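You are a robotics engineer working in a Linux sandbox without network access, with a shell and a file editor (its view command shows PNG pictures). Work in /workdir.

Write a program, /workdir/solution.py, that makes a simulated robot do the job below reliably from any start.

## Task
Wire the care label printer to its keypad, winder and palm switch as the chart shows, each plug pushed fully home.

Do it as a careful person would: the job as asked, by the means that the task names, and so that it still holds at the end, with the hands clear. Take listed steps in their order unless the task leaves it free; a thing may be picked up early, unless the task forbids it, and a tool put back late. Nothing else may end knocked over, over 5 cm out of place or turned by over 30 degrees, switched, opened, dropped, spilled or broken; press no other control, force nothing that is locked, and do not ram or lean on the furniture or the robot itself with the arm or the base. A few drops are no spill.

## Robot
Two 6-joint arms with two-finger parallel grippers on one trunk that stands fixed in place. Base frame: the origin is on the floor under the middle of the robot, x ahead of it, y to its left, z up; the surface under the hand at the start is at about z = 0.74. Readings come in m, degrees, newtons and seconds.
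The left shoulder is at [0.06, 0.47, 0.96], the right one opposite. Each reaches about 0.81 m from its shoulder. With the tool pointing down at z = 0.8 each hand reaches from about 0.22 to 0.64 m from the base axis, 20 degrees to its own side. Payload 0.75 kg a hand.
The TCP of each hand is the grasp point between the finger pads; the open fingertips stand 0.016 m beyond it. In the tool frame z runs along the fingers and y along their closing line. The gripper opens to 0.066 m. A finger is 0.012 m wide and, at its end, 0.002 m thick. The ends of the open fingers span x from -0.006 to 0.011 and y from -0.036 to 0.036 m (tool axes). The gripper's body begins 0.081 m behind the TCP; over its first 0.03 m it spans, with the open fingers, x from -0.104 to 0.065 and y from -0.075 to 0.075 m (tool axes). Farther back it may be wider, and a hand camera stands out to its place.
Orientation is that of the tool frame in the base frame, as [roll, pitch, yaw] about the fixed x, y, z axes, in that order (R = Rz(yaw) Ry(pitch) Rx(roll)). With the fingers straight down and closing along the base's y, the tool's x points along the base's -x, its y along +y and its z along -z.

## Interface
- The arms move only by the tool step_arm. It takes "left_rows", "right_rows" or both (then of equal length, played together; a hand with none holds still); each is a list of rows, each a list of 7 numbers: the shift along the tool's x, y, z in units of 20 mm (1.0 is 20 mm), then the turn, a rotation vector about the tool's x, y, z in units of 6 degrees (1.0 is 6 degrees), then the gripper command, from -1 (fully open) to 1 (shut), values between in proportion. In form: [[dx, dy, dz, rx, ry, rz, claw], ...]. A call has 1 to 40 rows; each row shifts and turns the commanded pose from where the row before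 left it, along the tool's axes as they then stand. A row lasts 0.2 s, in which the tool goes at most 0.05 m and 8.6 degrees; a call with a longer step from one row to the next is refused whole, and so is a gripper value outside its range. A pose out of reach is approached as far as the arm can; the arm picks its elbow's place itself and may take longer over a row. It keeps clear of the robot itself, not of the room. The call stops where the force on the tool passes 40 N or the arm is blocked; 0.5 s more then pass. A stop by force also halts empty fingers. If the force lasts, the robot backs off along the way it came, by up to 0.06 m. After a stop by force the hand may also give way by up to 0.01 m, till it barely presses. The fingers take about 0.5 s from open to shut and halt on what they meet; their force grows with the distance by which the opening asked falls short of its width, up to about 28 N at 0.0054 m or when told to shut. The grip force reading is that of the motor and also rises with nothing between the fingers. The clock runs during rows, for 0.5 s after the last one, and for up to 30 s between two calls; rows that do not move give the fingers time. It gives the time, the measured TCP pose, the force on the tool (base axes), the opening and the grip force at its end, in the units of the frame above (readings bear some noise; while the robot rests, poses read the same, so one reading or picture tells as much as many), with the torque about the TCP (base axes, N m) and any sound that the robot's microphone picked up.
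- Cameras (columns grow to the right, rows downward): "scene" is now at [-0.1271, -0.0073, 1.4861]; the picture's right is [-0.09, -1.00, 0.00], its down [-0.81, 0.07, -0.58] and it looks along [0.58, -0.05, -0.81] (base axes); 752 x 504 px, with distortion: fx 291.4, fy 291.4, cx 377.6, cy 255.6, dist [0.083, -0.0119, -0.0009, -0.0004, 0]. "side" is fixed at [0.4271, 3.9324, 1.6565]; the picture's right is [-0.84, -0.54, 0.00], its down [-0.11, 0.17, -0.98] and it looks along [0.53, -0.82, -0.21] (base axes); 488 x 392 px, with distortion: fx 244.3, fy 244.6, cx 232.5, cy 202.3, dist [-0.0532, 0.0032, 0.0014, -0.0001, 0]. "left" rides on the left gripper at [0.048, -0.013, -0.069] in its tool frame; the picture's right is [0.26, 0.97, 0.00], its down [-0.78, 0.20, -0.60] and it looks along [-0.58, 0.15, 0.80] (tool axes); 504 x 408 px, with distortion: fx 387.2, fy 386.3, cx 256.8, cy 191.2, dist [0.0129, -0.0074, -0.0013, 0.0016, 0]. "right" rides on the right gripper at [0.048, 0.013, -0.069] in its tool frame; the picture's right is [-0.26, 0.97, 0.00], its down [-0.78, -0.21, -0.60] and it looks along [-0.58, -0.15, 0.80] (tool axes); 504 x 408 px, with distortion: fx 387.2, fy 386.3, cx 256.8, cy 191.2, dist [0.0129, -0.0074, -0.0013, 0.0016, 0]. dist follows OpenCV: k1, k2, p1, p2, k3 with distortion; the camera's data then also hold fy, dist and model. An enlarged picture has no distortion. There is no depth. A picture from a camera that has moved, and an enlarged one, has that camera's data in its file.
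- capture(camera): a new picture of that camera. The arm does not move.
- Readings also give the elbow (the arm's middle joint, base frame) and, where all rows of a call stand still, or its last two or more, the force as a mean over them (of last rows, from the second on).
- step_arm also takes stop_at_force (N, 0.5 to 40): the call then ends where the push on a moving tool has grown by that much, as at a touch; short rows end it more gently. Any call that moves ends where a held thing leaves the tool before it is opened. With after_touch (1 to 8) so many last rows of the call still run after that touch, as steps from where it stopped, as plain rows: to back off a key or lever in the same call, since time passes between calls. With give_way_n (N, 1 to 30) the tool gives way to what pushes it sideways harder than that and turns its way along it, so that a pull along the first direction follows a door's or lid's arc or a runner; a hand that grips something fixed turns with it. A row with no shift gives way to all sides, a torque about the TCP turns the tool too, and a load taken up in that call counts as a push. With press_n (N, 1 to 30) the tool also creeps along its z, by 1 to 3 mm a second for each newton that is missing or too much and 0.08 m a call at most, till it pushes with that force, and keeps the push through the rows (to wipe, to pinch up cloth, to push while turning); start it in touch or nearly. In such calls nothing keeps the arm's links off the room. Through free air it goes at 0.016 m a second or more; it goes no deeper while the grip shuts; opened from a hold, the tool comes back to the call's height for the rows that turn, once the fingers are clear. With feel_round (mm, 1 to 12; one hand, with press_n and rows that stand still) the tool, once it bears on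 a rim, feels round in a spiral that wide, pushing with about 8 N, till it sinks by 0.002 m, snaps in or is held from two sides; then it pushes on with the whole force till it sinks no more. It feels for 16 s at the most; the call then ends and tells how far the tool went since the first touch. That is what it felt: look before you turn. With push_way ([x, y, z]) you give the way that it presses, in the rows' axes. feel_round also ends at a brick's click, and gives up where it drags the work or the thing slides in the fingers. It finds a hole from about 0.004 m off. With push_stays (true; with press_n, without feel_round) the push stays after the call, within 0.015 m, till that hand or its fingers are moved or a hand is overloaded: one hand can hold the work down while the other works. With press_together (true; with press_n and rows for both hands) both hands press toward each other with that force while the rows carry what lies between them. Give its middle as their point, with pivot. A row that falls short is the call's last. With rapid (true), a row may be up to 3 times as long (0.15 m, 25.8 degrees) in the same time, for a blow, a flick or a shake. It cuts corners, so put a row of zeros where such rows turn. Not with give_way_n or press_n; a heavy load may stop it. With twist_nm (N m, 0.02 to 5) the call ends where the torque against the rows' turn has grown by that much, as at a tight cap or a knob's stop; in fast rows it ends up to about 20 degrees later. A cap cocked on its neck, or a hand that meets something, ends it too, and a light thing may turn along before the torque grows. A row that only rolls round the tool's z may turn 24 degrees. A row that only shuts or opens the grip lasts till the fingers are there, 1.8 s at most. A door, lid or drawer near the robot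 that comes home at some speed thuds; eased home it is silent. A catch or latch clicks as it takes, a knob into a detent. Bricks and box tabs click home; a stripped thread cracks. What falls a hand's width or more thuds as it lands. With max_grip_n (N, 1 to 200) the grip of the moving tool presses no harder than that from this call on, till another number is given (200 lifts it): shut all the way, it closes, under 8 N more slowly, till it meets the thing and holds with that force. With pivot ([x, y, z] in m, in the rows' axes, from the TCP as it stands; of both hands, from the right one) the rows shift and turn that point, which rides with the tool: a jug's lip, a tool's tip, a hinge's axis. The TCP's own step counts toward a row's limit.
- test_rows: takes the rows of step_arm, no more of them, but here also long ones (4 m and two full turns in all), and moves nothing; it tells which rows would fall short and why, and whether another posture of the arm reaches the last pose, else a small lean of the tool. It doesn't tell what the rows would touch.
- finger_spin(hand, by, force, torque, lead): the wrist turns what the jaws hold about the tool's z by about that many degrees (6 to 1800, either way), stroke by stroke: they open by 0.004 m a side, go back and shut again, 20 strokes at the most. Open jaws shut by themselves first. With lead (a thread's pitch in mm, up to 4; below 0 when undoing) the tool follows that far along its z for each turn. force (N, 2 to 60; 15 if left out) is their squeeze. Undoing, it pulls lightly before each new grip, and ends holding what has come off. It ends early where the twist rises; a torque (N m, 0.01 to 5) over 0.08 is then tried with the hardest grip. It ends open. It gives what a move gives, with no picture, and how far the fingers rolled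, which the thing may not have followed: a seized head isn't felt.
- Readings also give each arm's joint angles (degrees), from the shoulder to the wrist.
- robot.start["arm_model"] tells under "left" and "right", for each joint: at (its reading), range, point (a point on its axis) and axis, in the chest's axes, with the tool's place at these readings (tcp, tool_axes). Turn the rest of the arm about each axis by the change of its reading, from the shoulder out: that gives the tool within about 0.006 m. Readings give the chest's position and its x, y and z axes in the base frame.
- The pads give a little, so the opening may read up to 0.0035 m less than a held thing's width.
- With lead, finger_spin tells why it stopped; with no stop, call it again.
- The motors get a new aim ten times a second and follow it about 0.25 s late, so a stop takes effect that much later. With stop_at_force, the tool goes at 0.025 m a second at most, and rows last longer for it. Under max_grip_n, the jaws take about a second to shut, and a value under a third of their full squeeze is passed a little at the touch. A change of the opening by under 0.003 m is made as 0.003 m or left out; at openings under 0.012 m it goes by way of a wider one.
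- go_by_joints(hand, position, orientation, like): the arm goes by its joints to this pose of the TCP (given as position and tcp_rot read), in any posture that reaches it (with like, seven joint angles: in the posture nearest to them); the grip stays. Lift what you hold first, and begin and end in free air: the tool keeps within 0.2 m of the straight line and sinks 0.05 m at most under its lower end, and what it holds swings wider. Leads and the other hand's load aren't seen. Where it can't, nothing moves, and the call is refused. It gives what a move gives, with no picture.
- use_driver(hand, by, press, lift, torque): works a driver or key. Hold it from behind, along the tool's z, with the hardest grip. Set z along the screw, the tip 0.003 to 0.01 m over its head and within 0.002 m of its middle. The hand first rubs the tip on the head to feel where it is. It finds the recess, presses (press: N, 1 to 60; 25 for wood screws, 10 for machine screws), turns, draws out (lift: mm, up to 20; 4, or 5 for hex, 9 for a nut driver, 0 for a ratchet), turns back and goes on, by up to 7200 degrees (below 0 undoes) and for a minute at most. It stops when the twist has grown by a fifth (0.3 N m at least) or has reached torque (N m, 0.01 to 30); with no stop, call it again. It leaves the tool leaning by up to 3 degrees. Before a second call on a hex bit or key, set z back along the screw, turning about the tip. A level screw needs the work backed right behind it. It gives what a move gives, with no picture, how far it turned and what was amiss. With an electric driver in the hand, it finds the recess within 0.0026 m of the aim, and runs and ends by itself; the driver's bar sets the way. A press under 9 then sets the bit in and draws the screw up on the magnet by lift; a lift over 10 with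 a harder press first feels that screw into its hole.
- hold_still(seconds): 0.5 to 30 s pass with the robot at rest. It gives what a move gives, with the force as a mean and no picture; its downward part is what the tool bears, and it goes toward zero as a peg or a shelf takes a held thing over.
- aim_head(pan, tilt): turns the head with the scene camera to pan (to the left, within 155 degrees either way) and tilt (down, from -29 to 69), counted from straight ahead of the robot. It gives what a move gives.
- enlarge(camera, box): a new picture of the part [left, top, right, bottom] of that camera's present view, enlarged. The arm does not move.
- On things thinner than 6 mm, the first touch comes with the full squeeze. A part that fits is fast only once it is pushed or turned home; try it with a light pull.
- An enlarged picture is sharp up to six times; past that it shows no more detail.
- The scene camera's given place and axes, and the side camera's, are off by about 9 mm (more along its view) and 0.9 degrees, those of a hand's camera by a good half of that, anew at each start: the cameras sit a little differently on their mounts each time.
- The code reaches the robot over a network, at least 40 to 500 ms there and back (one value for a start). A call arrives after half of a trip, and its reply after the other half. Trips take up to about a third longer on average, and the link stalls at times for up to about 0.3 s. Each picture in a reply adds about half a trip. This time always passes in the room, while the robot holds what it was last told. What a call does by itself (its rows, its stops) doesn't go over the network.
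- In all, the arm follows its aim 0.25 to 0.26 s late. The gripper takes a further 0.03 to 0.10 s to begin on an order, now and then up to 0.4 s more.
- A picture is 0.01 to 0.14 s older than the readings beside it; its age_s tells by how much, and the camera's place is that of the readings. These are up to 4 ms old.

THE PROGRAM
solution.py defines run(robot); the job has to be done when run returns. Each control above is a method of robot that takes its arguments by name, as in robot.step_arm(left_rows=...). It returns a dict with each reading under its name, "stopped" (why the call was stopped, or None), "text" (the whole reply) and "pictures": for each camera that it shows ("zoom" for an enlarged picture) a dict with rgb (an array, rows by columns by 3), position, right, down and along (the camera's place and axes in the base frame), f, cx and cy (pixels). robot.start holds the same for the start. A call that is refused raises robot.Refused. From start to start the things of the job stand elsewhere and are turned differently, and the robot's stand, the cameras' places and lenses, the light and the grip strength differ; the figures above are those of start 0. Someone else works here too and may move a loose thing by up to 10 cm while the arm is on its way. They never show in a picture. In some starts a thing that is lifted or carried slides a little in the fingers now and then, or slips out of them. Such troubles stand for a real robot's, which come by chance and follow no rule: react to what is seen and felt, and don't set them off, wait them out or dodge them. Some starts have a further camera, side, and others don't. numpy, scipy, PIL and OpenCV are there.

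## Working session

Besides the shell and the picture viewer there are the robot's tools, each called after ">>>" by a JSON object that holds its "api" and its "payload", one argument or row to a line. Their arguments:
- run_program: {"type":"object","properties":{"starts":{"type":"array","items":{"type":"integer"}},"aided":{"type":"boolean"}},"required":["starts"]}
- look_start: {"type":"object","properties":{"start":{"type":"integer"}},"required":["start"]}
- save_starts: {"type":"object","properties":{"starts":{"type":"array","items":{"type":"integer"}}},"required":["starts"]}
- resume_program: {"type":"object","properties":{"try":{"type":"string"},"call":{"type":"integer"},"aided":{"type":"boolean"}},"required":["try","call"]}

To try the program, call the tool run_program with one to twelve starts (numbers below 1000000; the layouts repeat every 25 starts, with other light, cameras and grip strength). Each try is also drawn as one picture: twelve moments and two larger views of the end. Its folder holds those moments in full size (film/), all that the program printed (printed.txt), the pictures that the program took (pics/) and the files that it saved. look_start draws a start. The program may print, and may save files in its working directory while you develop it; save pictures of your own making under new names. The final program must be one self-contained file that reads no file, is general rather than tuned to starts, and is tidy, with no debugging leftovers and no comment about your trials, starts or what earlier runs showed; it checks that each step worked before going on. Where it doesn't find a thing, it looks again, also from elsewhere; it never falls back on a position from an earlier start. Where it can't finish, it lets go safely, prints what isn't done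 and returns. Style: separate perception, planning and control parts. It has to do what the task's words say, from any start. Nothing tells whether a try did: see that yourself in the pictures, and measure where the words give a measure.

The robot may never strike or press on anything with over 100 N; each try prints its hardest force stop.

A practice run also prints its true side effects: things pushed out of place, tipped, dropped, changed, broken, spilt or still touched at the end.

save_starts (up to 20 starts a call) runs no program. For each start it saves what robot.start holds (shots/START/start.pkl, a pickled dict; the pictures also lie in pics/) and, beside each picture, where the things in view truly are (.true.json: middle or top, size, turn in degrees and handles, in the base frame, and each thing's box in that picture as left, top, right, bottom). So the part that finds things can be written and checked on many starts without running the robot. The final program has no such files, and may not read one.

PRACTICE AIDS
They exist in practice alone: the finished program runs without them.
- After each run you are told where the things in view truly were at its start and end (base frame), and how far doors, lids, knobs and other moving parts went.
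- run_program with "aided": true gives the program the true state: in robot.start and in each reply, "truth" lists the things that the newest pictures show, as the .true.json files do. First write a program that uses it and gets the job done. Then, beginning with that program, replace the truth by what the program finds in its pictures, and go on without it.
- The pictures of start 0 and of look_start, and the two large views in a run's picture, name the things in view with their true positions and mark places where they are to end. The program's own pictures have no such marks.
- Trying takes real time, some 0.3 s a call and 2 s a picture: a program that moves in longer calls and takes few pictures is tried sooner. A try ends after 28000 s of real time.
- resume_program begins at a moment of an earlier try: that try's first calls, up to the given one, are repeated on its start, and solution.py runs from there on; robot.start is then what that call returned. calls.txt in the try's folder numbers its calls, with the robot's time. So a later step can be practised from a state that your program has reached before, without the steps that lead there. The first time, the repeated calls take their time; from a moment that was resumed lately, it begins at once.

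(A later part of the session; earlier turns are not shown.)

```bash
cd /workdir; cat src/50_calibration.py src/60_arm.py src/70_planning.py
```

```text
# ======================================================================================
# Estimation: where the hand and the devices truly are
# ======================================================================================

class Kinematics:
    """One arm as its motors read it."""

    USED = [0, 1, 3, 4, 5, 6]

    def __init__(self, model, chest):
        self.home = np.radians(model["at"])[self.USED]
        self.limits = np.radians(model["range"])[self.USED]
        axes = np.array(model["axis"])[self.USED] @ chest[:3, :3].T
        self.axes = axes / norm(axes, axis=1, keepdims=True)
        self.points = apply(chest, np.array(model["point"])[self.USED])
        tool_axes = Rotation.from_matrix(np.transpose(model["tool_axes"])).as_matrix()
        self.tool = chest @ pose_of(tool_axes, model["tcp"])

    def chain(self, joints):
        """The tool's pose, and each joint's axis and a point on it."""
        pose, axes, points = np.eye(4), [], []
        for axis, point, angle in zip(self.axes, self.points, joints - self.home):
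            axes.append(pose[:3, :3] @ axis)
            points.append(apply(pose, point))
            rotation = cv2.Rodrigues(axis * angle)[0]
            pose = pose @ pose_of(rotation, point - rotation @ point)
        return pose @ self.tool, np.array(axes), np.array(points)

    def forward(self, joints):
        return self.chain(joints)[0]

    def jacobian(self, joints, point):
        _, axes, points = self.chain(joints)
        return np.vstack([np.cross(axes, point - points).T, axes.T])

    def inverse(self, goal, joints):
        """The joints nearest to the given ones that reach a pose, or None."""
        for _ in range(40):
            pose = self.forward(joints)
            error = np.r_[goal[:3, 3] - pose[:3, 3], to_twist(goal @ inv(pose))[3:]]
            if np.abs(error).max() < 1e-6:
                inside = (self.limits[:, 0] < joints) & (joints < self.limits[:, 1])
                return joints if inside.all() else None
            slope = self.jacobian(joints, pose[:3, 3])
            step = np.linalg.solve(slope.T @ slope + 1e-6 * np.eye(6), slope.T @ error)
            joints = joints + step / max(1, np.abs(step).max() / 0.3)
        return None


class Calibration:
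    """A Kalman filter over one arm's joint offsets and sag, its camera's mount, the bench's
    height and the devices' places. Each sight of a device's face refines them all."""

    OFFSETS, SAG, MOUNT, BENCH = slice(0, 6), slice(6, 9), slice(9, 15), 15

    def __init__(self, kinematics, fingers):
        self.kinematics = kinematics
        self.fingers = fingers      # the tool's pose in the camera's frame
        doubt = np.r_[[1.5 * DEG] * 6, [4 * DEG] * 3, spread(MM, 0.4 * DEG), MM]
        self.state, self.covariance = np.zeros(len(doubt)), np.diag(doubt ** 2)
        self.slots = {}
        self.last_joints = None

    def _bend(self, joints, state):
        pose, axes, points = self.kinematics.chain(joints)
        levers = np.cross(axes, points[4] - points)[:, 2]
        levers[4] = np.cross(axes[4], pose[:3, 3] - points[4])[2]
        bend = state[self.OFFSETS].copy()
        bend[[1, 2, 4]] += levers[[1, 2, 4]] * state[self.SAG]
        return bend

    def _camera(self, joints, state):
        tool = self.kinematics.forward(joints + self._bend(joints, state))
        return shift(z=state[self.BENCH]) @ tool @ inv(self.fingers) @ from_twist(state[self.MOUNT])

    def _face(self, device, state):
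        x, y, yaw = state[self.slots[device]]
        return level((x, y, BENCH_Z + SOCKET_HEIGHT), yaw)

    def camera(self, joints):
        return self._camera(joints, self.state)

    def face(self, device):
        return self._face(device, self.state)

    def joints_for(self, tool, near):
        """The joint readings at which the tool truly has a pose, or None."""
        mount = inv(self.fingers) @ from_twist(self.state[self.MOUNT])
        bent = self.kinematics.inverse(
            shift(z=-self.state[self.BENCH]) @ tool @ inv(self.fingers) @ inv(mount), near)
        return None if bent is None else bent - self._bend(bent - self._bend(bent, self.state),
                                                           self.state)

    def _place(self, device, face):
        """Takes a device to stand at about this pose, wherever it stood before."""
        if device not in self.slots:
            self.slots[device] = slice(len(self.state), len(self.state) + 3)
            self.state = np.r_[self.state, 0, 0, 0]
            self.covariance = np.pad(self.covariance, (0, 3))
        slot = self.slots[device]
        self.state[slot] = face[0, 3], face[1, 3], heading(face)
        self.covariance[slot, :] = self.covariance[:, slot] = 0
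        self.covariance[slot, slot] = np.diag([0.03, 0.03, 10 * DEG]) ** 2

    def observe(self, joints, device, seen, information):
        """Takes in a face's pose in the camera's frame. If that is far from what was expected,
        the device has moved."""
        if device not in self.slots or not self._update(joints, device, seen, information, 6):
            self._place(device, self.camera(joints) @ seen)
            self._update(joints, device, seen, information, 12)

    def _update(self, joints, device, seen, information, limit):
        if self.last_joints is not None:
            drift = (0.12 * DEG) ** 2 * (0.02 + norm(joints - self.last_joints))
            self.covariance[self.OFFSETS, self.OFFSETS] += drift * np.eye(6)
        self.last_joints = joints
        noise = inv(information) + np.diag(spread(0.15 * MM, 0.15 * DEG) ** 2)

        def misfit(state):
            return to_twist(inv(seen) @ inv(self._camera(joints, state)) @ self._face(device, state))

        state = self.state
        for _ in range(3):
            error = misfit(state)
            slope = np.array([misfit(state + step) - error
                              for step in 1e-6 * np.eye(len(state))]).T / 1e-6
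            error = error + slope @ (self.state - state)
            weight = inv(slope @ self.covariance @ slope.T + noise)
            gain = self.covariance @ slope.T @ weight
            state = self.state - gain @ error
        if error @ weight @ error > limit ** 2:
            return False
        self.state = state
        self.covariance = self.covariance - gain @ slope @ self.covariance
        self.covariance = (self.covariance + self.covariance.T) / 2
        return True


# ======================================================================================
# Control: one arm with its gripper and camera
# ======================================================================================

class Trouble(Exception):
    """A step did not work."""


LEAD_AT_REST = np.array([0, 0.6, -0.25, 0, 0, 0]) * DEG   # with the command on the reading
STIFFNESS = np.array([55, 230, 260, 50, 130, 9])          # of the joints, N m a radian


class Arm:
    """Moves the tool to true poses. The joints trail their command by their friction, so the
    command is made to lead each joint in the direction that it has to go."""

    def __init__(self, robot, side):
        self.robot, self.side = robot, side
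        start = robot.start
        chest = pose_of(np.eye(3), np.round(start["chest position"], 3))
        self.kinematics = Kinematics(start["arm_model"][side], chest)
        self._read(start)
        view = start["pictures"][side]
        axes = Rotation.from_matrix(np.transpose([view["right"], view["down"], view["along"]]))
        camera = pose_of(axes.as_matrix(), view["position"])
        self.calibration = Calibration(self.kinematics,
                                       inv(camera) @ self.kinematics.forward(self.joints))
        self.view_size = np.array(np.shape(view["rgb"])[1::-1])
        self.view_lens = view["f"], np.array([view["cx"], view["cy"]])
        self.lead = np.zeros(6)     # by how much the command is ahead of the joints
        self.opening = FULL_GAP
        self.snapped = False        # whether a snap has been heard since this was cleared
        self.working_joints = np.array([-35 * OUTWARD[side], 20, 100, 0, 45, -35 * OUTWARD[side]]) * DEG

    def _read(self, reply):
        side = self.side
        rotation = Rotation.from_euler("xyz", reply[side + "_tcp_rot"], degrees=True).as_matrix()
        rounded = np.radians(reply[side + "_joint angles"])[Kinematics.USED]
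        exact = self.kinematics.inverse(pose_of(rotation, reply[side + "_position"]), rounded)
        self.joints = rounded if exact is None else exact
        self.gap = reply[side + "_finger_gap"]
        self.force = np.array(reply[side + "_ft_force"])

    @property
    def camera(self):
        return self.calibration.camera(self.joints)

    @property
    def tool(self):
        return self.camera @ self.calibration.fingers

    def look(self, zoom=1.0, at=None):
        """A picture, enlarged round a point of the base frame."""
        middle = self.view_size / 2
        if at is not None:
            point = apply(inv(self.camera), at)
            middle = self.view_lens[0] * point[:2] / point[2] + self.view_lens[1]
        half = self.view_size / 2 / zoom
        middle = np.clip(middle, half, self.view_size - half)
        box = [int(round(edge)) for edge in np.r_[middle - half, middle + half]]
        return Picture(self.robot.enlarge(camera=self.side, box=box)["pictures"]["zoom"])

    def friction(self, joints):
        """By how much each joint trails a slowly moving command."""
        shoulder = np.clip(0.48 + 0.0105 * joints[1] / DEG, 0.35, 1.1)
        return np.array([0.15, shoulder, 0.43, 0.18, 0.25, 0.22]) * DEG

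    def _step(self, steps):
        claw = 1 - 2 * self.opening / FULL_GAP
        rows = [[*map(float, step / spread(0.02, 6 * DEG)), claw] for step in steps]
        reply = self.robot.step_arm(**{self.side + "_rows": rows})
        self._read(reply)
        self.snapped |= any(line.startswith("heard") and "snap" in line
                            for line in reply["text"].splitlines())
        return reply

    def play(self, commands):
        """Commands a series of joint angles, a row for each."""
        poses = [self.kinematics.forward(q) for q in [self.joints + self.lead, *commands]]
        steps = []
        for before, pose in zip(poses, poses[1:]):
            way = to_twist(inv(before) @ pose)
            parts = 1 + int(max(norm(way[:3]) / 0.045, norm(way[3:]) / (8 * DEG)))
            steps += [way / parts] * parts
        for first in range(0, len(steps), 40):
            stopped = self._step(steps[first:first + 40])["stopped"]
            if stopped:
                self.lead = LEAD_AT_REST
                raise Trouble(f"the {self.side} arm {stopped}")
        self.lead = commands[-1] - self.joints

    def route(self, poses):
        """The joints for a series of poses."""
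        route = [self.joints]
        for pose in poses:
            route.append(self.calibration.joints_for(pose, route[-1]))
            if route[-1] is None:
                raise Trouble(f"the {self.side} hand cannot reach a pose")
        return np.array(route[1:])

    def leads(self, route, lead):
        """For each step of a route, the lead that makes up for the joints' friction."""
        leads = [lead]
        for before, joints in zip(route, route[1:]):
            friction = self.friction(joints)
            leads.append(np.clip(leads[-1] + 30 * (joints - before), -friction, friction))
        return np.array(leads[1:])

    def move(self, goal, step=0.03):
        """Goes straight to a pose, slowing toward the ends of the way."""
        start = self.tool
        way = to_twist(inv(start) @ goal)
        count = np.clip(np.ceil(1.5 * max(norm(way[:3]) / step, norm(way[3:]) / (6 * DEG))), 2, 38)
        shares = np.linspace(0, 1, int(count) + 1)
        route = self.route([start @ from_twist(way * s * s * (3 - 2 * s)) for s in shares])
        leads = self.leads(route, self.lead)
        commands = list(route[1:] + leads)
        self.play(commands + commands[-1:])
        running = np.abs(route[-1] - route[len(route) // 2]) > 1.0 * DEG
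        self.lead = np.where(running, leads[-1], self.lead)

    def nudge(self, step):
        """Turns the joints by small angles."""
        way, friction = np.sign(step), self.friction(self.joints)
        lead = way * np.maximum(way * self.lead, 0.8 * friction)
        command = self.joints + step + np.where(step == 0, self.lead, lead)
        before = self.joints, self.lead
        self.play(np.linspace(self.joints + self.lead, command, 3)[1:])
        note("nudge", self.side, *before, step, command, self.joints)

    def nudge_point(self, point, target, least):
        """Takes a point of the tool toward a place near by, with the wrist at rest."""
        here = apply(self.tool, point)
        slope = self.kinematics.jacobian(self.joints, here)[:3, :3]
        step = np.linalg.solve(slope, target - here)
        step[np.abs(step) * norm(slope, axis=0) < least] = 0
        self.nudge(np.r_[step, 0, 0, 0])

    def settle(self, goal, point, within, tries=12):
        """Brings a point of the tool to `within` (along each of the base's axes) of where it
        is at the goal. The wrist, which moves by jerks, is used only for larger turns."""
        target = apply(goal, point)
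        for count in range(tries):
            here = apply(self.tool, point)
            tilt = to_twist(goal @ inv(self.tool))[3:]
            if norm(tilt) > 1.2 * DEG:
                slope = self.kinematics.jacobian(self.joints, here)
                self.nudge(np.linalg.solve(slope.T @ slope + 1e-4 * np.eye(6),
                                           slope.T @ np.r_[target - here, tilt]))
            elif np.all(np.abs(target - here) < within):
                return count
            else:
                self.nudge_point(point, target, 0.4 * np.min(within))
        return tries

    def push(self, poses, point, way, force):
        """Leads the tool through poses while one of its points pushes with a force: each
        joint's command is further ahead by what its share of that load bends it."""
        route = self.route(poses)
        slope = self.kinematics.jacobian(route[-1], apply(poses[-1], point))
        ahead = np.sign(np.linalg.solve(slope, np.r_[way, 0, 0, 0])) * self.friction(route[0])
        self.play(route[1:] + self.leads(route, ahead) + slope[:3].T @ way * force / STIFFNESS)

    def relax(self):
        """Takes the command back to the joints, so that the tool pushes no more."""
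        self.play(np.linspace(self.joints + self.lead, self.joints, 4)[1:])

    def set_gap(self, opening):
        self.opening = opening
        self.play([self.joints + self.lead] * 4)


# ======================================================================================
# Planning: what goes where, and the hand's poses for it
# ======================================================================================

@dataclass(frozen=True, eq=False)
class Link:
    """One plug, the socket that the chart gives it and the hand on that side."""
    plug: Plug
    device: Device
    label: str
    side: str

    def __str__(self):
        return f"{self.plug.colour} plug in {self.label} of the {self.device.name}"


# The chart, lead by lead; a lead's left socket comes first.
CHART = (
    (Link(BLACK, KEYPAD, "OUT", "left"), Link(BLACK, PRINTER, "DATA", "right")),
    (Link(BLUE, PRINTER, "WINDER", "right"), Link(BLUE, WINDER, "IN", "right")),
    (Link(RED, PRINTER, "SWITCH", "right"),),
)

OUTWARD = {"left": 1, "right": -1}
GRIP_POINT = np.array([2.3, 0, 12.3]) * MM   # in the tool's frame: the middle of a held plug
CARRY_Z = BENCH_Z + 0.075
TRAVEL_Z = BENCH_Z + 0.12


def upright(pitch):
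    """The tool pointing down and, by `pitch` degrees, ahead."""
    return turn(y=np.pi - pitch * DEG)


def grip_at(pitch):
    """The tool's pose in the frame of the plug that it holds."""
    return PLUG_MIDDLE @ upright(pitch) @ shift(*-GRIP_POINT)


def at_height(pose, z):
    return shift(z=z - pose[2, 3]) @ pose


def parking(side):
    return level((0.33, 0.36 * OUTWARD[side], BENCH_Z + 0.26), 0) @ upright(5)


def view_of(arm, target, yaw, pitch, distance):
    """The tool's pose from which its camera looks at a point."""
    camera = inv(arm.calibration.fingers)
    return level(target, yaw) @ upright(pitch) @ shift(*-camera[:3, 3] - distance * camera[:3, 2])


def ease(arm, poses):
    """How far, in degrees, the arm stays from being stretched and its wrist from being
    straight in all these poses of the tool; below 0 where it can't take one well."""
    worst = 0.0
    for pose in poses:
        joints = arm.calibration.joints_for(pose, arm.working_joints)
        if joints is None:
            return -np.inf
        worst = min(worst, joints[2] / DEG - 50, joints[4] / DEG - 18)
    return worst + 25


def choose_grip(arm, plug_poses):
    """The grip with which the arm best holds a plug in all these poses, or None."""
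    def merit(pitch):
        tools = [pose @ grip_at(pitch) for pose in plug_poses]
        return ease(arm, tools + [at_height(tool, TRAVEL_Z) for tool in tools])

    pitch = max(range(12, 45, 4), key=lambda pitch: merit(pitch) - 0.5 * abs(pitch - 20))
    return grip_at(pitch) if merit(pitch) > 0 else None


def in_order(links, sockets, plugs):
    """A lead's links, the one first that leaves the lead most slack to its other plug."""
    if len(links) != 2 or len(plugs) != 2:
        return links
    boots = [[apply(pose, (-0.046, 0, 0)) for pose in poses] for poses in (sockets, plugs)]
    spans = [norm(boots[0][k] - boots[1][1 - k]) for k in (0, 1)]
    return links if spans[0] <= spans[1] else links[::-1]


def clear_of(faces, pose, goal, reach):
    """The two poses drawn back so far that a tip `reach` ahead of them passes in front of
    the devices on the way from one to the other."""
    ends = np.array([apply(p, (reach, 0, 0)) for p in (pose, goal)])
    tips = np.linspace(*ends, 20)
    back = 0.0
    for device, face in faces.items():
        local = apply(inv(face), tips)
        before = np.abs(local[:, 1]) < device.width / 2 * MM + 0.025
        back = max(back, np.max(local[before, 0] + 0.012, initial=0))
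    return shift(-back) @ pose, shift(-back) @ goal
```

```bash
cd /workdir; cat src/80_job.py; cat dev/debug.py dev/build.sh dev/sumlog.py dev/t_fit.py dev/expc.py dev/exp10.py dev/mont.py
```

```text
# ======================================================================================
# The job
# ======================================================================================

OPEN_GAP = 0.034
IN_HAND = np.array([2 * MM, 0.7 * MM, 2 * MM, 2 * DEG, 4 * DEG, 2 * DEG])
IN_SOCKET = np.array([10 * MM, 0.7 * MM, 0.5 * MM, 2 * DEG, 1.5 * DEG, 1.5 * DEG])
MOST_PUSH = 19
TRIES = 6


def note(*things):
    pass


class Hand:
    """An arm with what it does by sight: finding faces and plugs, and handling a plug."""

    FINDERS = {device: FaceFinder(device) for device in (PRINTER, WINDER, KEYPAD)}

    def __init__(self, robot, side):
        self.arm = Arm(robot, side)
        self.calibration = self.arm.calibration
        self.plug = None    # the plug in the fingers
        self.held = None    # its pose in the camera's frame
        self.taken_from = None

    # ---- seeing

    def hidden(self, picture):
        gap = self.arm.gap + (MM if self.plug else 0)
        return finger_shapes(picture, self.calibration.fingers, gap)

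    def find_fingers(self):
        arm = self.arm
        for x, y in ((0.36, 0.25), (0.33, 0.35), (0.4, 0.15)):
            arm.move(view_of(arm, (x, y * OUTWARD[arm.side], BENCH_Z), 0, -10, 0.3))
            views = []
            for opening in (0.04, FULL_GAP):
                arm.set_gap(opening)
                views.append((arm.look(), arm.gap))
            fingers, share = fit_fingers(views, self.calibration.fingers)
            note("fingers", share, inv(self.calibration.fingers) @ fingers)
            if share > 0.6:
                self.calibration.fingers = fingers
                return
        raise Trouble(f"the {arm.side} camera does not make out its fingers")

    def sight(self, device, picture, search=True):
        """Looks for a device's face where it was last seen, and then all over the picture."""
        arm, finder = self.arm, self.FINDERS[device]

        def guesses():
            if device in self.calibration.slots:
                yield inv(arm.camera) @ self.calibration.face(device), 3
            if search:
                ray = arm.camera[:3, 2]
                ahead = arm.camera[:3, 3] + ray * (0.53 - arm.camera[0, 3]) / ray[0]
                around = np.array([*ahead[:2], BENCH_Z + SOCKET_HEIGHT])
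                for guess in finder.search(picture, arm.camera, around, np.arange(-0.12, 0.121, 0.02),
                                           np.arange(-45, 46, 9) * DEG)[:4]:
                    yield guess, 6

        for guess, marks in guesses():
            fit = finder.fit(picture, guess, spread(0.01, 5 * DEG), (6, 3, 1.2, 0.8))
            if fit and fit[2] >= marks:
                note("sight", device.name, fit[2], inv(guess) @ fit[0])
                self.calibration.observe(arm.joints, device, *fit[:2])
                return True
        note("no sight", device.name)
        return False

    def glimpse(self, device):
        """Takes in the little of a face that shows round a held plug."""
        arm = self.arm
        guess = inv(arm.camera) @ self.calibration.face(device)
        fit = self.FINDERS[device].fit(arm.look(), guess, spread(4 * MM, 0.7 * DEG), (3, 1.2, 0.8))
        note("glimpse", device.name, fit and fit[2], inv(guess) @ fit[0] if fit else None)
        if not fit or fit[2] < 2:
            return False
        self.calibration.observe(arm.joints, device, *fit[:2])
        return True

    def find_device(self, device, places):
        """Looks along the bench for a device, and then at its face from near by."""
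        arm = self.arm
        for pitch, y in itertools.product((20, 8), places):
            goal = view_of(arm, (0.53, y, BENCH_Z + SOCKET_HEIGHT), 0, pitch, 0.28)
            if ease(arm, [goal]) > 0:
                self.travel(goal)
                if self.sight(device, arm.look()):
                    break
        else:
            raise Trouble(f"the {device.name} is not to be seen")
        for yaw, pitch in ((-10, 10), (12, 25)):
            face = self.calibration.face(device)
            goal = view_of(arm, face[:3, 3], heading(face) + yaw * DEG, pitch, 0.2)
            if ease(arm, [goal]) > 0:
                self.travel(goal)
                self.sight(device, arm.look())

    def socket(self, link):
        return self.calibration.face(link.device) @ link.device.socket(link.label)

    def see_plug(self, plug, pose, doubt, search):
        """A plug's pose in the base frame, from a close look where it is thought to be."""
        arm = self.arm
        picture = arm.look(1.4, apply(pose, (-0.012, 0, 0)))
        seen, share = fit_plug(picture, plug, inv(arm.camera) @ pose, doubt, self.hidden(picture),
                               search)
        note("plug", share, inv(pose) @ arm.camera @ seen, picture, plug, seen, self)
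        return arm.camera @ seen if share > 0.6 else None

    def see_held(self):
        if not 0.012 < self.arm.gap < 0.0205:
            raise Trouble("the plug is not rightly between the fingers")
        seen = self.see_plug(self.plug, self.arm.camera @ self.held, IN_HAND, 4 * MM)
        if seen is None:
            raise Trouble("the plug is not to be made out between the fingers")
        self.held = inv(self.arm.camera) @ seen

    # ---- moving

    def travel(self, goal):
        """Goes to a pose over whatever lies on the bench."""
        arm = self.arm
        if norm(goal[:2, 3] - arm.tool[:2, 3]) > 0.04:
            if arm.tool[2, 3] < TRAVEL_Z - 0.015:
                arm.move(at_height(arm.tool, TRAVEL_Z))
            if goal[2, 3] < TRAVEL_Z - 0.015:
                arm.move(at_height(goal, TRAVEL_Z))
        arm.move(goal)

    def holding_at(self, pose):
        """The tool's pose at which the held plug has this one."""
        return pose @ inv(self.held) @ self.calibration.fingers

    @property
    def carried(self):
        return self.arm.camera @ self.held

    def take(self, plug, pose, grip, on_bench):
        """Comes down on a plug, looking again at each stage, and shuts the fingers on it."""
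        arm = self.arm
        self.travel(shift(z=0.055) @ pose @ grip)
        arm.set_gap(OPEN_GAP)
        for height in (0.02, 0.002):
            pose = self.see_plug(plug, pose, ON_BENCH, 10 * MM)
            if pose is None:
                raise Trouble("the plug is no longer where it was")
            pose = as_it_lies(pose) if on_bench else pose
            arm.move(shift(z=height) @ pose @ grip, 0.015)
        note("settle", arm.settle(pose @ grip, GRIP_POINT, np.array([1.5, 1.5, 1.0]) * MM))
        seen = self.see_plug(plug, pose, ON_BENCH, 6 * MM)
        if seen is None or norm((inv(pose) @ seen)[:2, 3]) > 4 * MM:
            raise Trouble("the plug is not between the open fingers")
        self.plug, self.held, self.taken_from = plug, inv(arm.camera) @ seen, seen
        arm.set_gap(0)
        self.see_held()

    def carry(self, goal):
        """Lifts the held plug and takes it to over a pose, clear of the devices."""
        arm = self.arm
        faces = {device: self.calibration.face(device) for device in self.calibration.slots}
        lifted, over = at_height(self.carried, CARRY_Z), at_height(goal, CARRY_Z)
        arm.move(self.holding_at(lifted), 0.02)
        for pose in clear_of(faces, lifted, over, self.plug.pin_length):
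            if norm(to_twist(inv(self.carried) @ pose)[:3]) > 8 * MM:
                arm.move(self.holding_at(pose), 0.02)

    def line_up(self, link, distance):
        """Holds the pin's tip a distance before its socket, and looks at both."""
        self.arm.move(self.holding_at(self.socket(link) @ shift(-self.plug.pin_length - distance)), 0.01)
        seen = self.glimpse(link.device)
        self.see_held()
        return seen

    def bring(self, link):
        self.carry(self.socket(link) @ shift(-self.plug.pin_length - 0.022))
        self.see_held()
        if not self.line_up(link, 0.022):
            raise Trouble(f"the {link.device.name} is no longer where it was")

    def in_tool(self, point):
        """A point of the held plug, in the tool's frame."""
        return apply(inv(self.calibration.fingers) @ self.held, point)

    def tip_offset(self, link):
        """Where the held plug's tip is in the socket's frame."""
        return apply(inv(self.socket(link)) @ self.carried, (self.plug.pin_length, 0, 0))

    def stroke(self, socket, force, stride, rocking):
        """Pushes the held plug on along a socket's axis, rocking it so that it does not bind."""
        depth = (inv(socket) @ self.carried)[0, 3]
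        poses = []
        for share in np.linspace(0, 1, 9):
            rock = turn(y=2 * rocking * np.sin(2 * np.pi * share), z=rocking * np.sin(4 * np.pi * share))
            poses.append(self.holding_at(socket @ shift(depth + stride * share) @ PLUG_MIDDLE
                                         @ rock @ inv(PLUG_MIDDLE)))
        self.arm.push(poses, self.in_tool(PLUG_MIDDLE[:3, 3]), socket[:3, 0], force)

    def push_home(self, link):
        """Pushes, harder whenever the plug stalls, till it snaps home. Gives False if the pin
        has missed its socket."""
        arm, socket = self.arm, self.socket(link)
        note("STATE push", link)
        force, stride = 2.0, 2 * MM
        arm.snapped = False
        while force < MOST_PUSH:
            before = self.tip_offset(link)[0]
            self.stroke(socket, force, stride, 1 * DEG)
            note("push", force, stride * 1000, arm.snapped, inv(socket) @ self.carried @ shift(self.plug.pin_length), arm.force)
            if arm.snapped:
                return True
            depth, *aside = self.tip_offset(link)
            if depth < 0.25 * MM * force:
                return False
            if depth > self.plug.pin_length + 6 * MM or norm(aside) > 6 * MM:
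                raise Trouble(f"the plug slips or the {link.device.name} gives way")
            if depth - before < 1 * MM:
                force += 3 if force < 7 else 1.5
            stride = np.clip(depth - before + 0.5 * MM, 0.5 * MM, 4 * MM if force < 7 else 2 * MM)
        raise Trouble("the plug does not go home")

    def insert(self, link):
        """Starts the pin in its socket, aiming anew after a miss, and pushes it home."""
        arm, tip = self.arm, self.plug.pin_length
        for aside in np.array([0, 0, 1, -1, 2, -2]) * MM:
            self.line_up(link, 11 * MM)
            note("STATE enter", link)
            socket = self.socket(link) @ shift(y=aside)
            goal = self.holding_at(socket @ shift(-tip - 2.5 * MM))
            arm.move(goal, 0.004)
            count = arm.settle(goal, self.in_tool((tip, 0, 0)), np.array([1.2, 0.9, 0.9]) * MM)
            note("settle", count, inv(self.socket(link)) @ self.carried @ shift(tip))
            self.stroke(socket, 1.0, 2 * MM - self.tip_offset(link)[0], 0)
            note("poke", inv(self.socket(link)) @ self.carried @ shift(tip), arm.force)
            if self.push_home(link):
                return
            arm.relax()
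        raise Trouble("the pin does not find its socket")

    def let_go(self):
        arm = self.arm
        self.plug = None
        arm.relax()
        arm.set_gap(OPEN_GAP)
        arm.move(at_height(shift(-0.005) @ arm.tool, max(TRAVEL_Z, arm.tool[2, 3])), 0.02)
        arm.set_gap(FULL_GAP)

    def give_up(self, link):
        """Frees the hand. A plug that no socket holds is first laid back on the bench."""
        arm = self.arm
        if self.plug and arm.gap > 0.012:
            depth, *aside = self.tip_offset(link)
            lifted = self.carried[2, 3] > BENCH_Z + 0.015
            if lifted and (depth < 4 * MM or norm(aside) > 0.03):
                arm.relax()
                arm.move(self.holding_at(self.carried @ shift(min(0, -depth - 0.015))), 0.01)
                self.carry(self.taken_from)
                arm.move(self.holding_at(shift(z=1.5 * MM) @ self.taken_from), 0.015)
        self.let_go()

    def inspect(self, link):
        """Looks at a socket. Gives the pose of the plug in it, or None if it is empty."""
        arm = self.arm
        socket = self.socket(link)
        self.travel(view_of(arm, apply(socket, (-0.01, 0, 0)), heading(socket), 12, 0.15))
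        if not self.sight(link.device, arm.look()):
            raise Trouble(f"the {link.device.name} is no longer where it was")
        return self.see_plug(link.plug, self.socket(link) @ shift(-link.plug.pin_length / 3), IN_SOCKET, 0.02)


def as_it_lies(pose):
    middle = (pose @ PLUG_MIDDLE)[:3, 3]
    return lying_at(*middle[:2], heading(pose))


class Job:
    def __init__(self, robot):
        self.hands = {side: Hand(robot, side) for side in OUTWARD}
        self.done = set()

    def use(self, side):
        """A hand, once the other one is out of its way."""
        for other, hand in self.hands.items():
            if other != side and norm(hand.arm.tool[:3, 3] - parking(other)[:3, 3]) > 0.03:
                hand.travel(parking(other))
        return self.hands[side]

    def prepare(self):
        hand = self.use("left")
        hand.find_fingers()
        hand.find_device(KEYPAD, (0.1, 0.22, 0.0))
        hand = self.use("right")
        hand.find_fingers()
        hand.find_device(WINDER, (-0.37, -0.49, -0.25))
        hand.find_device(PRINTER, (-0.14, -0.02, -0.26))

    def survey(self, plug, count, near):
        """Up to `count` loose plugs of a kind, from left to right; the search starts at y = `near`."""
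        found = []
        for x, pitch in ((0.38, -10), (0.3, -18)):
            for y in sorted((0.26, 0.12, -0.05, -0.2, -0.35), key=lambda y: abs(y - near)):
                hand = self.use("left" if y > 0 else "right")
                arm = hand.arm
                hand.travel(view_of(arm, (x, y, BENCH_Z), 0, pitch, 0.3))
                picture = arm.look()
                for pose, share in find_plugs(picture, arm.camera, plug, hand.hidden(picture)):
                    note("found", share, pose, picture, plug, inv(arm.camera) @ pose, hand)
                    if share > 0.72 and self.lies_loose(pose, arm.camera) and all(
                            norm(pose[:2, 3] - other[:2, 3]) > 0.02 for other in found):
                        found.append(as_it_lies(pose))
                if len(found) >= count:
                    return sorted(found, key=lambda pose: -pose[1, 3])
        return sorted(found, key=lambda pose: -pose[1, 3])

    def lies_loose(self, pose, camera):
        """Whether what looks like a plug on the bench is neither a part of a device nor a plug
        in a socket."""
        middle = (pose @ PLUG_MIDDLE)[:3, 3]
        ray = (middle - camera[:3, 3]) / norm(middle - camera[:3, 3])
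        for link in itertools.chain(*CHART):
            hand = self.hands[link.side]
            x, y, _ = apply(inv(hand.calibration.face(link.device)), middle)
            if x > -0.005 and abs(y) < link.device.width / 2 * MM + 0.03:
                return False
            seated = (hand.socket(link) @ PLUG_MIDDLE)[:3, 3]
            if link in self.done and norm(np.cross(seated - camera[:3, 3], ray)) < 0.012:
                return False
        return True

    def fetch(self, link, lead):
        """Finds a link's plug on the bench and takes it."""
        socket = self.hands[link.side].socket(link)
        plugs = self.survey(link.plug, sum(other not in self.done for other in lead), socket[1, 3])
        if not plugs:
            raise Trouble("no loose plug is to be seen")
        pose = plugs[0 if link is lead[0] else -1]
        hand = self.use(link.side)
        grip = choose_grip(hand.arm, [pose, socket])
        if grip is None:
            raise Trouble("the plug lies out of reach")
        hand.take(link.plug, pose, grip, True)

    def connect(self, link, lead):
        snapped = False
        for _ in range(TRIES):
            hand = self.use(link.side)
            try:
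                pose = hand.inspect(link)
                socket = hand.socket(link)
                note("inspect", link, None if pose is None else inv(socket) @ pose)
                if pose is None:
                    snapped = False
                    self.fetch(link, lead)
                    hand.bring(link)
                    hand.insert(link)
                elif (inv(socket) @ pose)[0, 3] > (-3 * MM if snapped else -0.6 * MM):
                    self.done.add(link)
                    return
                else:
                    hand.take(link.plug, pose, choose_grip(hand.arm, [socket]), False)
                    hand.push_home(link)
                snapped = hand.arm.snapped
                hand.let_go()
            except Trouble as trouble:
                print(f"{link}: {trouble}")
                hand.give_up(link)

    def run(self):
        self.prepare()
        for lead in CHART:
            sockets = [self.hands[link.side].socket(link) for link in lead]
            plugs = self.survey(lead[0].plug, 2, sockets[0][1, 3]) if len(lead) == 2 else []
            for link in in_order(lead, sockets, plugs):
                self.connect(link, lead)
        for side, hand in self.hands.items():
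            hand.travel(parking(side))
        for link in itertools.chain(*CHART):
            print("done:" if link in self.done else "NOT done:", link)


def run(robot):
    Job(robot).run()
# ---- development only
import pickle, os
np.set_printoptions(precision=1, suppress=True, linewidth=220)
class Rec:
    def __init__(s, robot):
        s.robot=robot;s.start=robot.start;s.Refused=robot.Refused;s.n=0;s.last=robot.start;s.truth=None
    def __getattr__(s,name):
        def f(**kw):
            r=getattr(s.robot,name)(**kw);s.n+=1
            if name!='enlarge':
                s.last=r
                for l in r['text'].split('\n'):
                    if l.startswith('heard') or 'short' in l: note('   ',l)
                if r.get('stopped'): note('   stopped',r['stopped'])
            if r.get('truth'): s.truth=r['truth']
            return r
        return f
REC=None;LOG=None;SHOTS=[];NUDGES=[];JOB=None
DEVS={d.name:d for d in (PRINTER,WINDER,KEYPAD)};PLUGS={p.colour:p for p in (BLACK,RED,BLUE)};LINKS=list(itertools.chain(*CHART))
def snapshot(link):
    S=dict(n=REC.n,link=LINKS.index(link),done=[LINKS.index(l) for l in JOB.done],hands={})
    for side,h in JOB.hands.items():
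        a,c=h.arm,h.calibration
        S['hands'][side]=dict(plug=h.plug and h.plug.colour,held=h.held,taken=h.taken_from,lead=a.lead,opening=a.opening,state=c.state,cov=c.covariance,fingers=c.fingers,last=c.last_joints,slots={d.name:v for d,v in c.slots.items()})
    os.makedirs('snap',exist_ok=True);pickle.dump(S,open(f'snap/{REC.n}.pkl','wb'))
def restore(robot,tr,n):
    global REC,LOG,JOB
    S=pickle.load(open(f'/workdir/runs/{tr}/snap/{n}.pkl','rb'));now=robot.start
    REC=Rec(robot);REC.start=pickle.load(open(f'/workdir/runs/{tr}/start.pkl','rb'));REC.n=n;LOG=open('log.txt','w')
    pickle.dump(REC.start,open('start.pkl','wb'))
    JOB=Job(REC);JOB.done={LINKS[k] for k in S['done']}
    for side,h in JOB.hands.items():
        a,c,s=h.arm,h.calibration,S['hands'][side]
        h.plug=PLUGS.get(s['plug']);h.held=s['held'];h.taken_from=s.get('taken');a.lead=s['lead'];a.opening=s['opening'];c.state=s['state'];c.covariance=s['cov'];c.fingers=s['fingers'];c.last_joints=s['last'];c.slots={DEVS[k]:v for k,v in s['slots'].items()}
        a._read(now)
    link=LINKS[S['link']]
    return JOB,JOB.hands[link.side],link
def truth(*names):
    return [(t['name'],t['centre'],t['yaw'],t['tilt']) for t in (REC.truth or []) if any(n in t['name'] for n in names)]
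def note(*things):
    out=[];things=list(things)
    if things[0]=='nudge': NUDGES.append([REC.n]+things[1:]);return
    if str(things[0]).startswith('STATE'): snapshot(things[1])
    if len(things)>4 and isinstance(things[-4],Picture):
        P,plug,pose,hand=things[-4:];things=things[:-4]
        im=cv2.resize(np.uint8(P.rgb)[...,::-1].copy(),None,fx=2,fy=2,interpolation=cv2.INTER_CUBIC);hid=hand.hidden(P)
        for h in hid: cv2.polylines(im,[np.int32(h*2+.5)],True,(255,0,255),1)
        try:
            for u in P.project(apply(pose,outline(P,plug,pose,hid,('body','boot','pin'))[0])): cv2.circle(im,tuple(int(round(a*2+.5)) for a in u),1,(0,255,0),-1)
        except Exception as e: pass
        os.makedirs('dbg',exist_ok=True);cv2.imwrite(f'dbg/{REC.n:03d}.jpg',im)
        SHOTS.append(dict(n=REC.n,tag=things[0],share=things[1],rgb=np.uint8(P.rgb),f=P.f,cx=P.lens[0,2],cy=P.lens[1,2],colour=plug.colour,pose=pose,camera=hand.arm.camera,fingers=hand.calibration.fingers,gap=hand.arm.gap,held=hand.plug is not None,truth=REC.truth,faces={d.name:hand.calibration.face(d) for d in hand.calibration.slots}))
    for t in things:
        if isinstance(t,np.ndarray) and t.shape==(4,4): t=to_twist(t)/spread(MM,DEG)
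        if isinstance(t,float): t=round(t,2)
        out.append(str(t))
    LOG.write(f'{REC.n} {REC.last["time"]} '+' '.join(out)+'\n');LOG.flush()
_print=print
def print(*a): _print(*a);note('PRINT',*a)
def finish():
    pickle.dump(SHOTS,open('shots.pkl','wb'));pickle.dump(NUDGES,open('nudges.pkl','wb'))
def run(robot):
    global REC,LOG,JOB
    REC=Rec(robot);LOG=open('log.txt','w');pickle.dump(dict(robot.start),open('start.pkl','wb'))
    try:
        JOB=Job(REC);JOB.run()
    finally: finish()
#!/bin/bash
# build.sh [extra files] -> solution.py ; dev/core.py always holds src/* alone
cd /workdir; cat src/*.py > dev/core.py; cat src/*.py "$@" > solution.py
import sys,re,glob
for d in sorted(sum([glob.glob(f'/workdir/runs/{a}*') for a in sys.argv[1:]],[])):
    print('==',d.split('/')[-1]);line='';L=open(d+'/log.txt').read().split('\n')
    for k,l in enumerate(L):
        w=l.replace('[',' ').replace(']',' ').split()
        if len(w)<3: continue
        t=w[2]
        if t=='inspect':
            if w[-1]!='None': line+=f' INSP({w[-6]},{w[-5]},{w[-4]},p{w[-2]})';print(line);line=''
            else: line+=('\n' if line else '')+f'{w[0]} {w[6]}:'
        elif t=='poke': line+=f' poke({w[3]},{w[4]},{w[5]})'
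        elif t=='push':
            if w[5]=='True' or 'push' not in L[k+1]+L[k+2]: line+=f' F{w[3]}{"*" if w[5]=="True" else ""}@{w[0]}({w[6]},{w[7]},{w[8]})'
        elif t=='settle' and int(w[3])>5: line+=f' settle{w[3]}'
        elif t=='PRINT' and 'done' not in l: line+=' !!'+l.split(': ',1)[-1]+f'@{w[0]}'
        elif t in('stopped',) or (t=='heard:' and w[3]!='snap') or 'short' in l: line+=' !'+' '.join(w[2:9])+f'@{w[0]}'
        elif t=='no': line+=f' nosight@{w[0]}'
        elif t=='glimpse' and (w[4]=='None' or int(w[4])<2): line+=' noglimpse'
        elif t=='plug' and .3<float(w[3])<.75: line+=f' share{w[3]}@{w[0]}'
    print(line,L[-2].split()[:2])
import pickle,sys,cv2,numpy as np,glob,time
sys.path.insert(0,'dev')
from core import *
np.set_printoptions(precision=2, suppress=True, linewidth=220)
PL={p.colour:p for p in (BLACK,RED,BLUE)};DEVS={d.name:d for d in (PRINTER,WINDER,KEYPAD)}
def pic(s): return Picture(dict(rgb=s['rgb'],f=s['f'],cx=s['cx'],cy=s['cy']))
R={};t0=time.time();n=0
for d in sorted(sum([glob.glob(f'runs/{a}*') for a in sys.argv[1:]],[])):
  for s in pickle.load(open(d+'/shots.pkl','rb')):
    if s['tag']!='plug': continue
    P=pic(s);pl=PL[s['colour']];F=PlugFinder(P,pl,finger_shapes(P,s['fingers'],s['gap']+(MM if s['held'] else 0)));w=s['camera']@s['pose'];n+=1
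    if s['held']:
        pose,sh=F.fit([turned(s['pose'],y=a*DEG) for a in range(-45,46,6)],(5,0,5),IN_HAND);k='held'
        v=to_twist(inv(s['pose'])@pose)/spread(MM,DEG)
    elif w[2,3]<.76:
        g=inv(s['camera'])@lying_at(*(w@PLUG_MIDDLE)[:2,3],heading(w))
        pose,sh=F.fit([turned(g,z=a*DEG)@shift(.003,-.004) for a in (-12,0,12)],(10,10,0),ON_BENCH);k='bench';v=to_twist(inv(g)@pose)/spread(MM,DEG)
    elif s['gap']>.05:
        so=min([s['faces'][l.device.name]@l.device.socket(l.label) for l in itertools.chain(*CHART) if l.device.name in s['faces']],key=lambda p:norm(p[:3,3]-w[:3,3]))
        g=inv(s['camera'])@so
        pose,sh=F.fit([g@turn(y=-a*DEG)@shift(-d) for a in (0,5,10,16) for d in np.arange(0,pl.pin_length,4*MM) if a==0 or pl.pin_length-d<.012],(2,1,0),IN_SOCKET,False);k='sock' if s['share']>.5 else 'empty';v=to_twist(inv(g)@pose)/spread(MM,DEG)
    else: continue
    R.setdefault((k,pl.kind),[]).append(np.r_[v,sh])
    if (sh<.85)!=(k=='empty') or (k!='empty' and abs(v[4])>2.5) or (k=='empty' and sh>.4): print(d[5:],s['n'],k,pl.kind,round(s['share'],2),round(sh,2),v)
for k,v in sorted(R.items()): print(k,len(v),np.median(v,0),np.std(v,0))
print((time.time()-t0)/n)
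def tipat(hand,socket): return to_twist(inv(socket)@hand.carried@shift(hand.plug.pin_length))/spread(MM,DEG)
def drive(hand,socket,poses,F):
    arm=hand.arm;c=hand.calibration;q=arm.joints;cmds=[];lead=None
    Q=[]
    for pose in poses:
        q=c.joints_for(hand.holding_at(socket@pose),q);Q.append(q)
    J=arm.kinematics.jacobian(q,(socket@poses[-1]@PLUG_MIDDLE)[:3,3])
    load=J[:3].T@socket[:3,0]*F/STIFFNESS;fr=arm.friction(q)
    lead=np.sign(np.linalg.solve(J,np.r_[socket[:3,0],0,0,0]))*fr
    for a,b in zip(Q,Q[1:]):
        lead=np.clip(lead+30*(b-a),-fr,fr);cmds.append(b+load+lead)
    arm.play(cmds)
def wig(hand,socket,F,ahead,p,y,cycles=1,per=8):
    d=(inv(socket)@hand.carried)[0,3];n=cycles*per
    drive(hand,socket,[shift(d+ahead*MM*k/n)@PLUG_MIDDLE@turn(0,p*DEG*np.sin(2*np.pi*k/per),y*DEG*np.sin(4*np.pi*k/per))@inv(PLUG_MIDDLE) for k in range(n+1)],F)
def rep(hand,link,socket,*tag):
    arm=hand.arm;arm.look()
    d=[t for t in truth(link.device.name)];p=[t for t in truth(link.plug.colour+' plug') if norm(np.array(t[1])-socket[:3,3])<.05]
    _print(*tag,'SNAP' if arm.snapped else '',tipat(hand,socket)[[0,1,2,4,5]],(socket[:3,:3].T@arm.force).round(),*[(*t[1],t[2]) for t in d],*[(t[1][0],t[3]) for t in p])
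def stroke(self, socket, force, stride, RP,RY,PIV,DOWN,SIDE):
    depth = (inv(socket) @ self.carried)[0, 3]
    poses = [];piv=shift(PIV*MM);rocking=DEG
    for share in np.linspace(0, 1, 9):
        rock = turn(y=RP * rocking * np.sin(2 * np.pi * share), z=RY*rocking * np.sin(4 * np.pi * share))
        poses.append(self.holding_at(socket @ shift(depth + stride * share) @ piv @ rock @ inv(piv)))
    way=socket[:3,:3]@(1,SIDE,-DOWN)
    arm=self.arm;route=arm.route(poses)
    slope = arm.kinematics.jacobian(route[-1], apply(poses[-1], self.in_tool((0,0,0))))
    ahead = np.sign(np.linalg.solve(slope, np.r_[socket[:3,0], 0, 0, 0])) * arm.friction(route[0])
    arm.play(route[1:] + arm.leads(route, ahead) + slope[:3].T @ way * force / STIFFNESS)
def run(robot):
    # push the keypad about by the seated plug, to learn the sliding force
    job,hand,link=restore(robot,TRY,CALL);arm=hand.arm;socket=hand.socket(link)
    for F in (2,5,7,8,9,10,11,12,13,14,15,16):
        for _ in range(1 if F<8 else 2):
            stroke(hand,socket,F,.5*MM,*PAR)
            if arm.snapped: break
        if F>7: rep(hand,link,socket,F)
        if arm.snapped or tipat(hand,socket)[0]>20: break
import sys,cv2,numpy as np,os
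# usage: mont.py out cols files...   (ROT=1 turns by 180, SC=scale)
out=sys.argv[1];cols=int(sys.argv[2]);fs=sys.argv[3:]
sc=float(os.environ.get('SC',1))
ims=[]
for f in fs:
    im=cv2.imread(f)
    if os.environ.get('ROT'): im=im[::-1,::-1].copy()
    if sc!=1: im=cv2.resize(im,None,fx=sc,fy=sc,interpolation=cv2.INTER_AREA if sc<1 else cv2.INTER_CUBIC)
    cv2.putText(im,os.path.basename(f)[:-4],(3,14),0,0.5,(255,0,255),1)
    ims.append(im)
H=max(i.shape[0] for i in ims);W=max(i.shape[1] for i in ims)
n=-(-len(ims)//cols)
M=np.zeros((n*H,cols*W,3),np.uint8)
for k,i in enumerate(ims):
    M[k//cols*H:k//cols*H+i.shape[0],k%cols*W:k%cols*W+i.shape[1]]=i
cv2.imwrite(out,M)
```

View /workdir/start0/pics/000_scene.png

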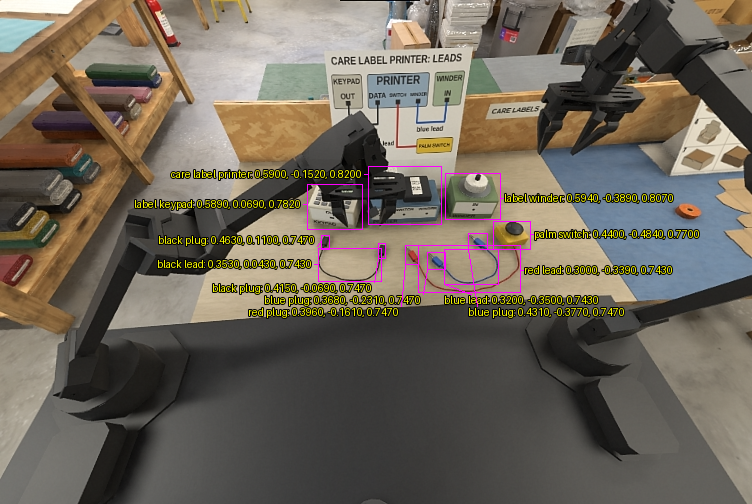

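```bash
cd /workdir; ls runs; ls runs/019_start3* | head -30; python3 dev/sumlog.py 019; cat dev/layouts.py | head -50
```

```text
003_start0
004_start1
005_start2
006_start2
006_start3
006_start4
007_start1
008_start1
009_start1
010_start1
011_start1
012_start1
013_start1
014_start1
015_start1
016_start1
017_start1
018_start1
019_start1
019_start2
019_start3
019_start4
020_start3
021_start3
022_start3
023_start3
024_start3
025_start3
calls.txt
dbg
film
film.png
log.txt
nudges.pkl
pics
printed.txt
shots.pkl
snap
solution.py
start.pkl
== 019_start1
42 OUT: poke(-0.2,2.,-2.1) F2.0@68(-0.2,2.1,-1.8) poke(-0.,2.1,-1.4) F11.0*@83(8.6,0.7,-0.4) INSP(-0.6,0.1,0.3,p-0.4)
96 DATA: settle9 settle6 poke(1.2,0.7,0.1) F9.5*@141(9.4,-0.1,0.) INSP(0.1,-0.2,0.3,p-0.8)
157 WINDER: poke(1.5,0.,0.9) F14.0*@199(31.1,1.3,1.4) INSP(0.2,0.2,0.4,p0.4)
211 IN: settle9 poke(0.5,-1.6,-1.6) F14.0*@263(32.3,0.6,0.6) INSP(0.5,0.2,0.4,p0.2)
275 SWITCH: poke(3.3,0.1,0.9) F11.0*@315(31.8,-0.1,1.1) INSP(0.1,0.2,0.4,p0.5)
 ['325', '447.7']
== 019_start2
42 OUT: settle6 poke(1.1,-0.2,0.1) F9.5*@78(8.6,0.3,0.2) share0.73@86 INSP(-0.7,0.3,-0.6,p2.7)
92 DATA: poke(1.,-0.7,-1.3) F9.5*@126(9.2,-0.4,-0.8) INSP(-0.2,-0.2,0.2,p-0.6)
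142 IN: poke(1.9,0.4,1.3) F12.5*@184(30.8,0.5,1.) INSP(-0.,0.1,0.2,p0.5)
196 WINDER: poke(2.8,-0.5,0.) F9.5*@233(31.1,-0.1,-0.5) INSP(0.4,0.2,0.2,p0.4)
245 SWITCH: poke(1.5,-1.,-0.) F11.0*@283(30.5,1.,0.6) INSP(0.4,0.2,0.2,p0.5)
 ['293', '395.9']
== 019_start3
44 OUT: share0.72@59 share0.63@64 poke(1.1,-0.9,-0.3) F9.5@81(15.2,-0.8,2.4) !!the plug slips or the keypad gives way@81 INSP(-7.1,0.1,0.4,p-1.3)
 F8.0*@107(16.2,1.9,-0.1) share0.59@115
115 OUT: !!the plug lies out of reach@144 INSP(-0.3,-0.,0.3,p-0.5)
158 DATA: settle7 poke(-0.4,-2.3,-4.6) F2.0@191(-0.4,-3.,-3.8) settle12 poke(1.7,0.3,0.9) F8.0*@214(8.8,0.4,0.8) INSP(0.,0.1,0.6,p-0.5)
230 WINDER: poke(2.1,-0.,0.3) F11.0*@272(30.9,0.7,0.7) INSP(0.3,0.2,0.3,p0.6)
284 IN: poke(0.,-0.,-1.8) F11.0*@325(31.1,0.6,0.5) INSP(0.2,0.1,0.4,p0.3)
337 SWITCH: poke(4.4,0.5,1.1) F8.0*@374(30.6,0.7,-0.) INSP(-0.3,0.4,0.4,p0.1)
 ['384', '720.0']
== 019_start4
51 DATA: poke(0.,-1.8,-2.) F11.0*@88(8.5,0.9,-0.1) INSP(-1.,-0.3,0.3,p-1.6)
101 OUT: share0.65@116 poke(-0.9,-1.3,0.5) F2.0@132(-0.3,-0.9,0.4) poke(1.1,-0.1,0.5) F11.0*@146(10.3,1.5,0.1) share0.73@153 INSP(-0.6,0.5,-0.2,p2.7)
163 WINDER: poke(3.4,-0.3,0.7) F9.5*@200(31.7,0.3,0.4) INSP(0.5,0.1,0.3,p0.3)
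213 IN: settle12 poke(0.,-0.5,-3.5) F11.0*@264(32.2,0.6,0.1) INSP(0.2,0.1,0.4,p0.4)
276 SWITCH: poke(1.3,-1.,0.5) F12.5*@316(31.6,1.2,1.7) INSP(0.5,0.1,0.3,p0.)
 ['326', '523.3']
import sys,pickle,json; sys.path.insert(0,'dev')
from core import *
np.set_printoptions(precision=0, suppress=True, linewidth=220)
import glob
def things(s):
    T={}
    for f in glob.glob(f'shots/{s}/pics/*.true.json'):
        for t in json.load(open(f))['things']:
            if not any(np.allclose(t['centre'],u['centre']) for u in T.get(t['name'],[])): T.setdefault(t['name'],[]).append(t)
    return T
def face(t):
    a=np.radians(t['yaw']+90);return level((*t['centre'][:2],.785),a)@shift(-.06)
def plugpose(t,pl): return level(t['centre'],np.radians(t['yaw']+90))@shift((.046-pl.pin_length)/2)
if __name__=='__main__':
  for s in range(15):
    T=things(s)
    if any(len(T.get(k,[]))<n for k,n in (('label winder',1),('label keypad',1),('blue plug',2),('black plug',2),('palm switch',1))): print(s,{k:[t['centre'] for t in v] for k,v in T.items() if 'lead' not in k});continue
    P,W,K=face(T['care label printer'][0]),face(T['label winder'][0]),face(T['label keypad'][0])
    ps=T['palm switch'][0];c=apply(inv(W)@level(ps['centre'],np.radians(ps['yaw']+90)),[(x*.0375,y*.0375,0) for x in(-1,1) for y in(-1,1)])
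    bl=sorted([plugpose(t,BLUE) for t in T['blue plug']],key=lambda p:-p[1,3]);bk=sorted([plugpose(t,BLACK) for t in T['black plug']],key=lambda p:-p[1,3])
    c2=apply(inv(bl[1])@level(ps['centre'],np.radians(ps['yaw']+90)),[(x*.0375,y*.0375,0) for x in(-1,1) for y in(-1,1)])
    boot=lambda p:apply(p,(-.046,0,0))
    d=lambda a,b:round(1000*norm(boot(a)-boot(b)))
    D=P@PRINTER.socket('DATA');Wi=P@PRINTER.socket('WINDER')
    def wr(p,sy,pitch=20): return round(1000*norm(apply(p@PLUG_MIDDLE@turn(y=np.pi-pitch*DEG),(0,0,-.212))-(.06,sy,.96)))
    print(s,'palm vs IN: x',c[:,0].max()*1000//1,'y',c[:,1].max()*1000//1,'vs plug y',c2[:,1].max()*1000//1,'| black keypad first',d(K,bk[1]),'DATA first',d(D,bk[0]),'| blue printer first',d(Wi,bl[1]),'winder first',d(W,bl[0]),'| wrist DATA',wr(D,-.47),wr(D,-.47,32),'plug',wr(bk[1],-.47),'key',wr(K,.47),wr(bk[0],.47), 'tip gap',[round(1000*-apply(inv(f),apply(p,(pl.pin_length,0,0)))[0]) for f,p,pl in((K,bk[0],BLACK),(P,bk[1],BLACK),(P,bl[0],BLUE),(W,bl[1],BLUE))])
```

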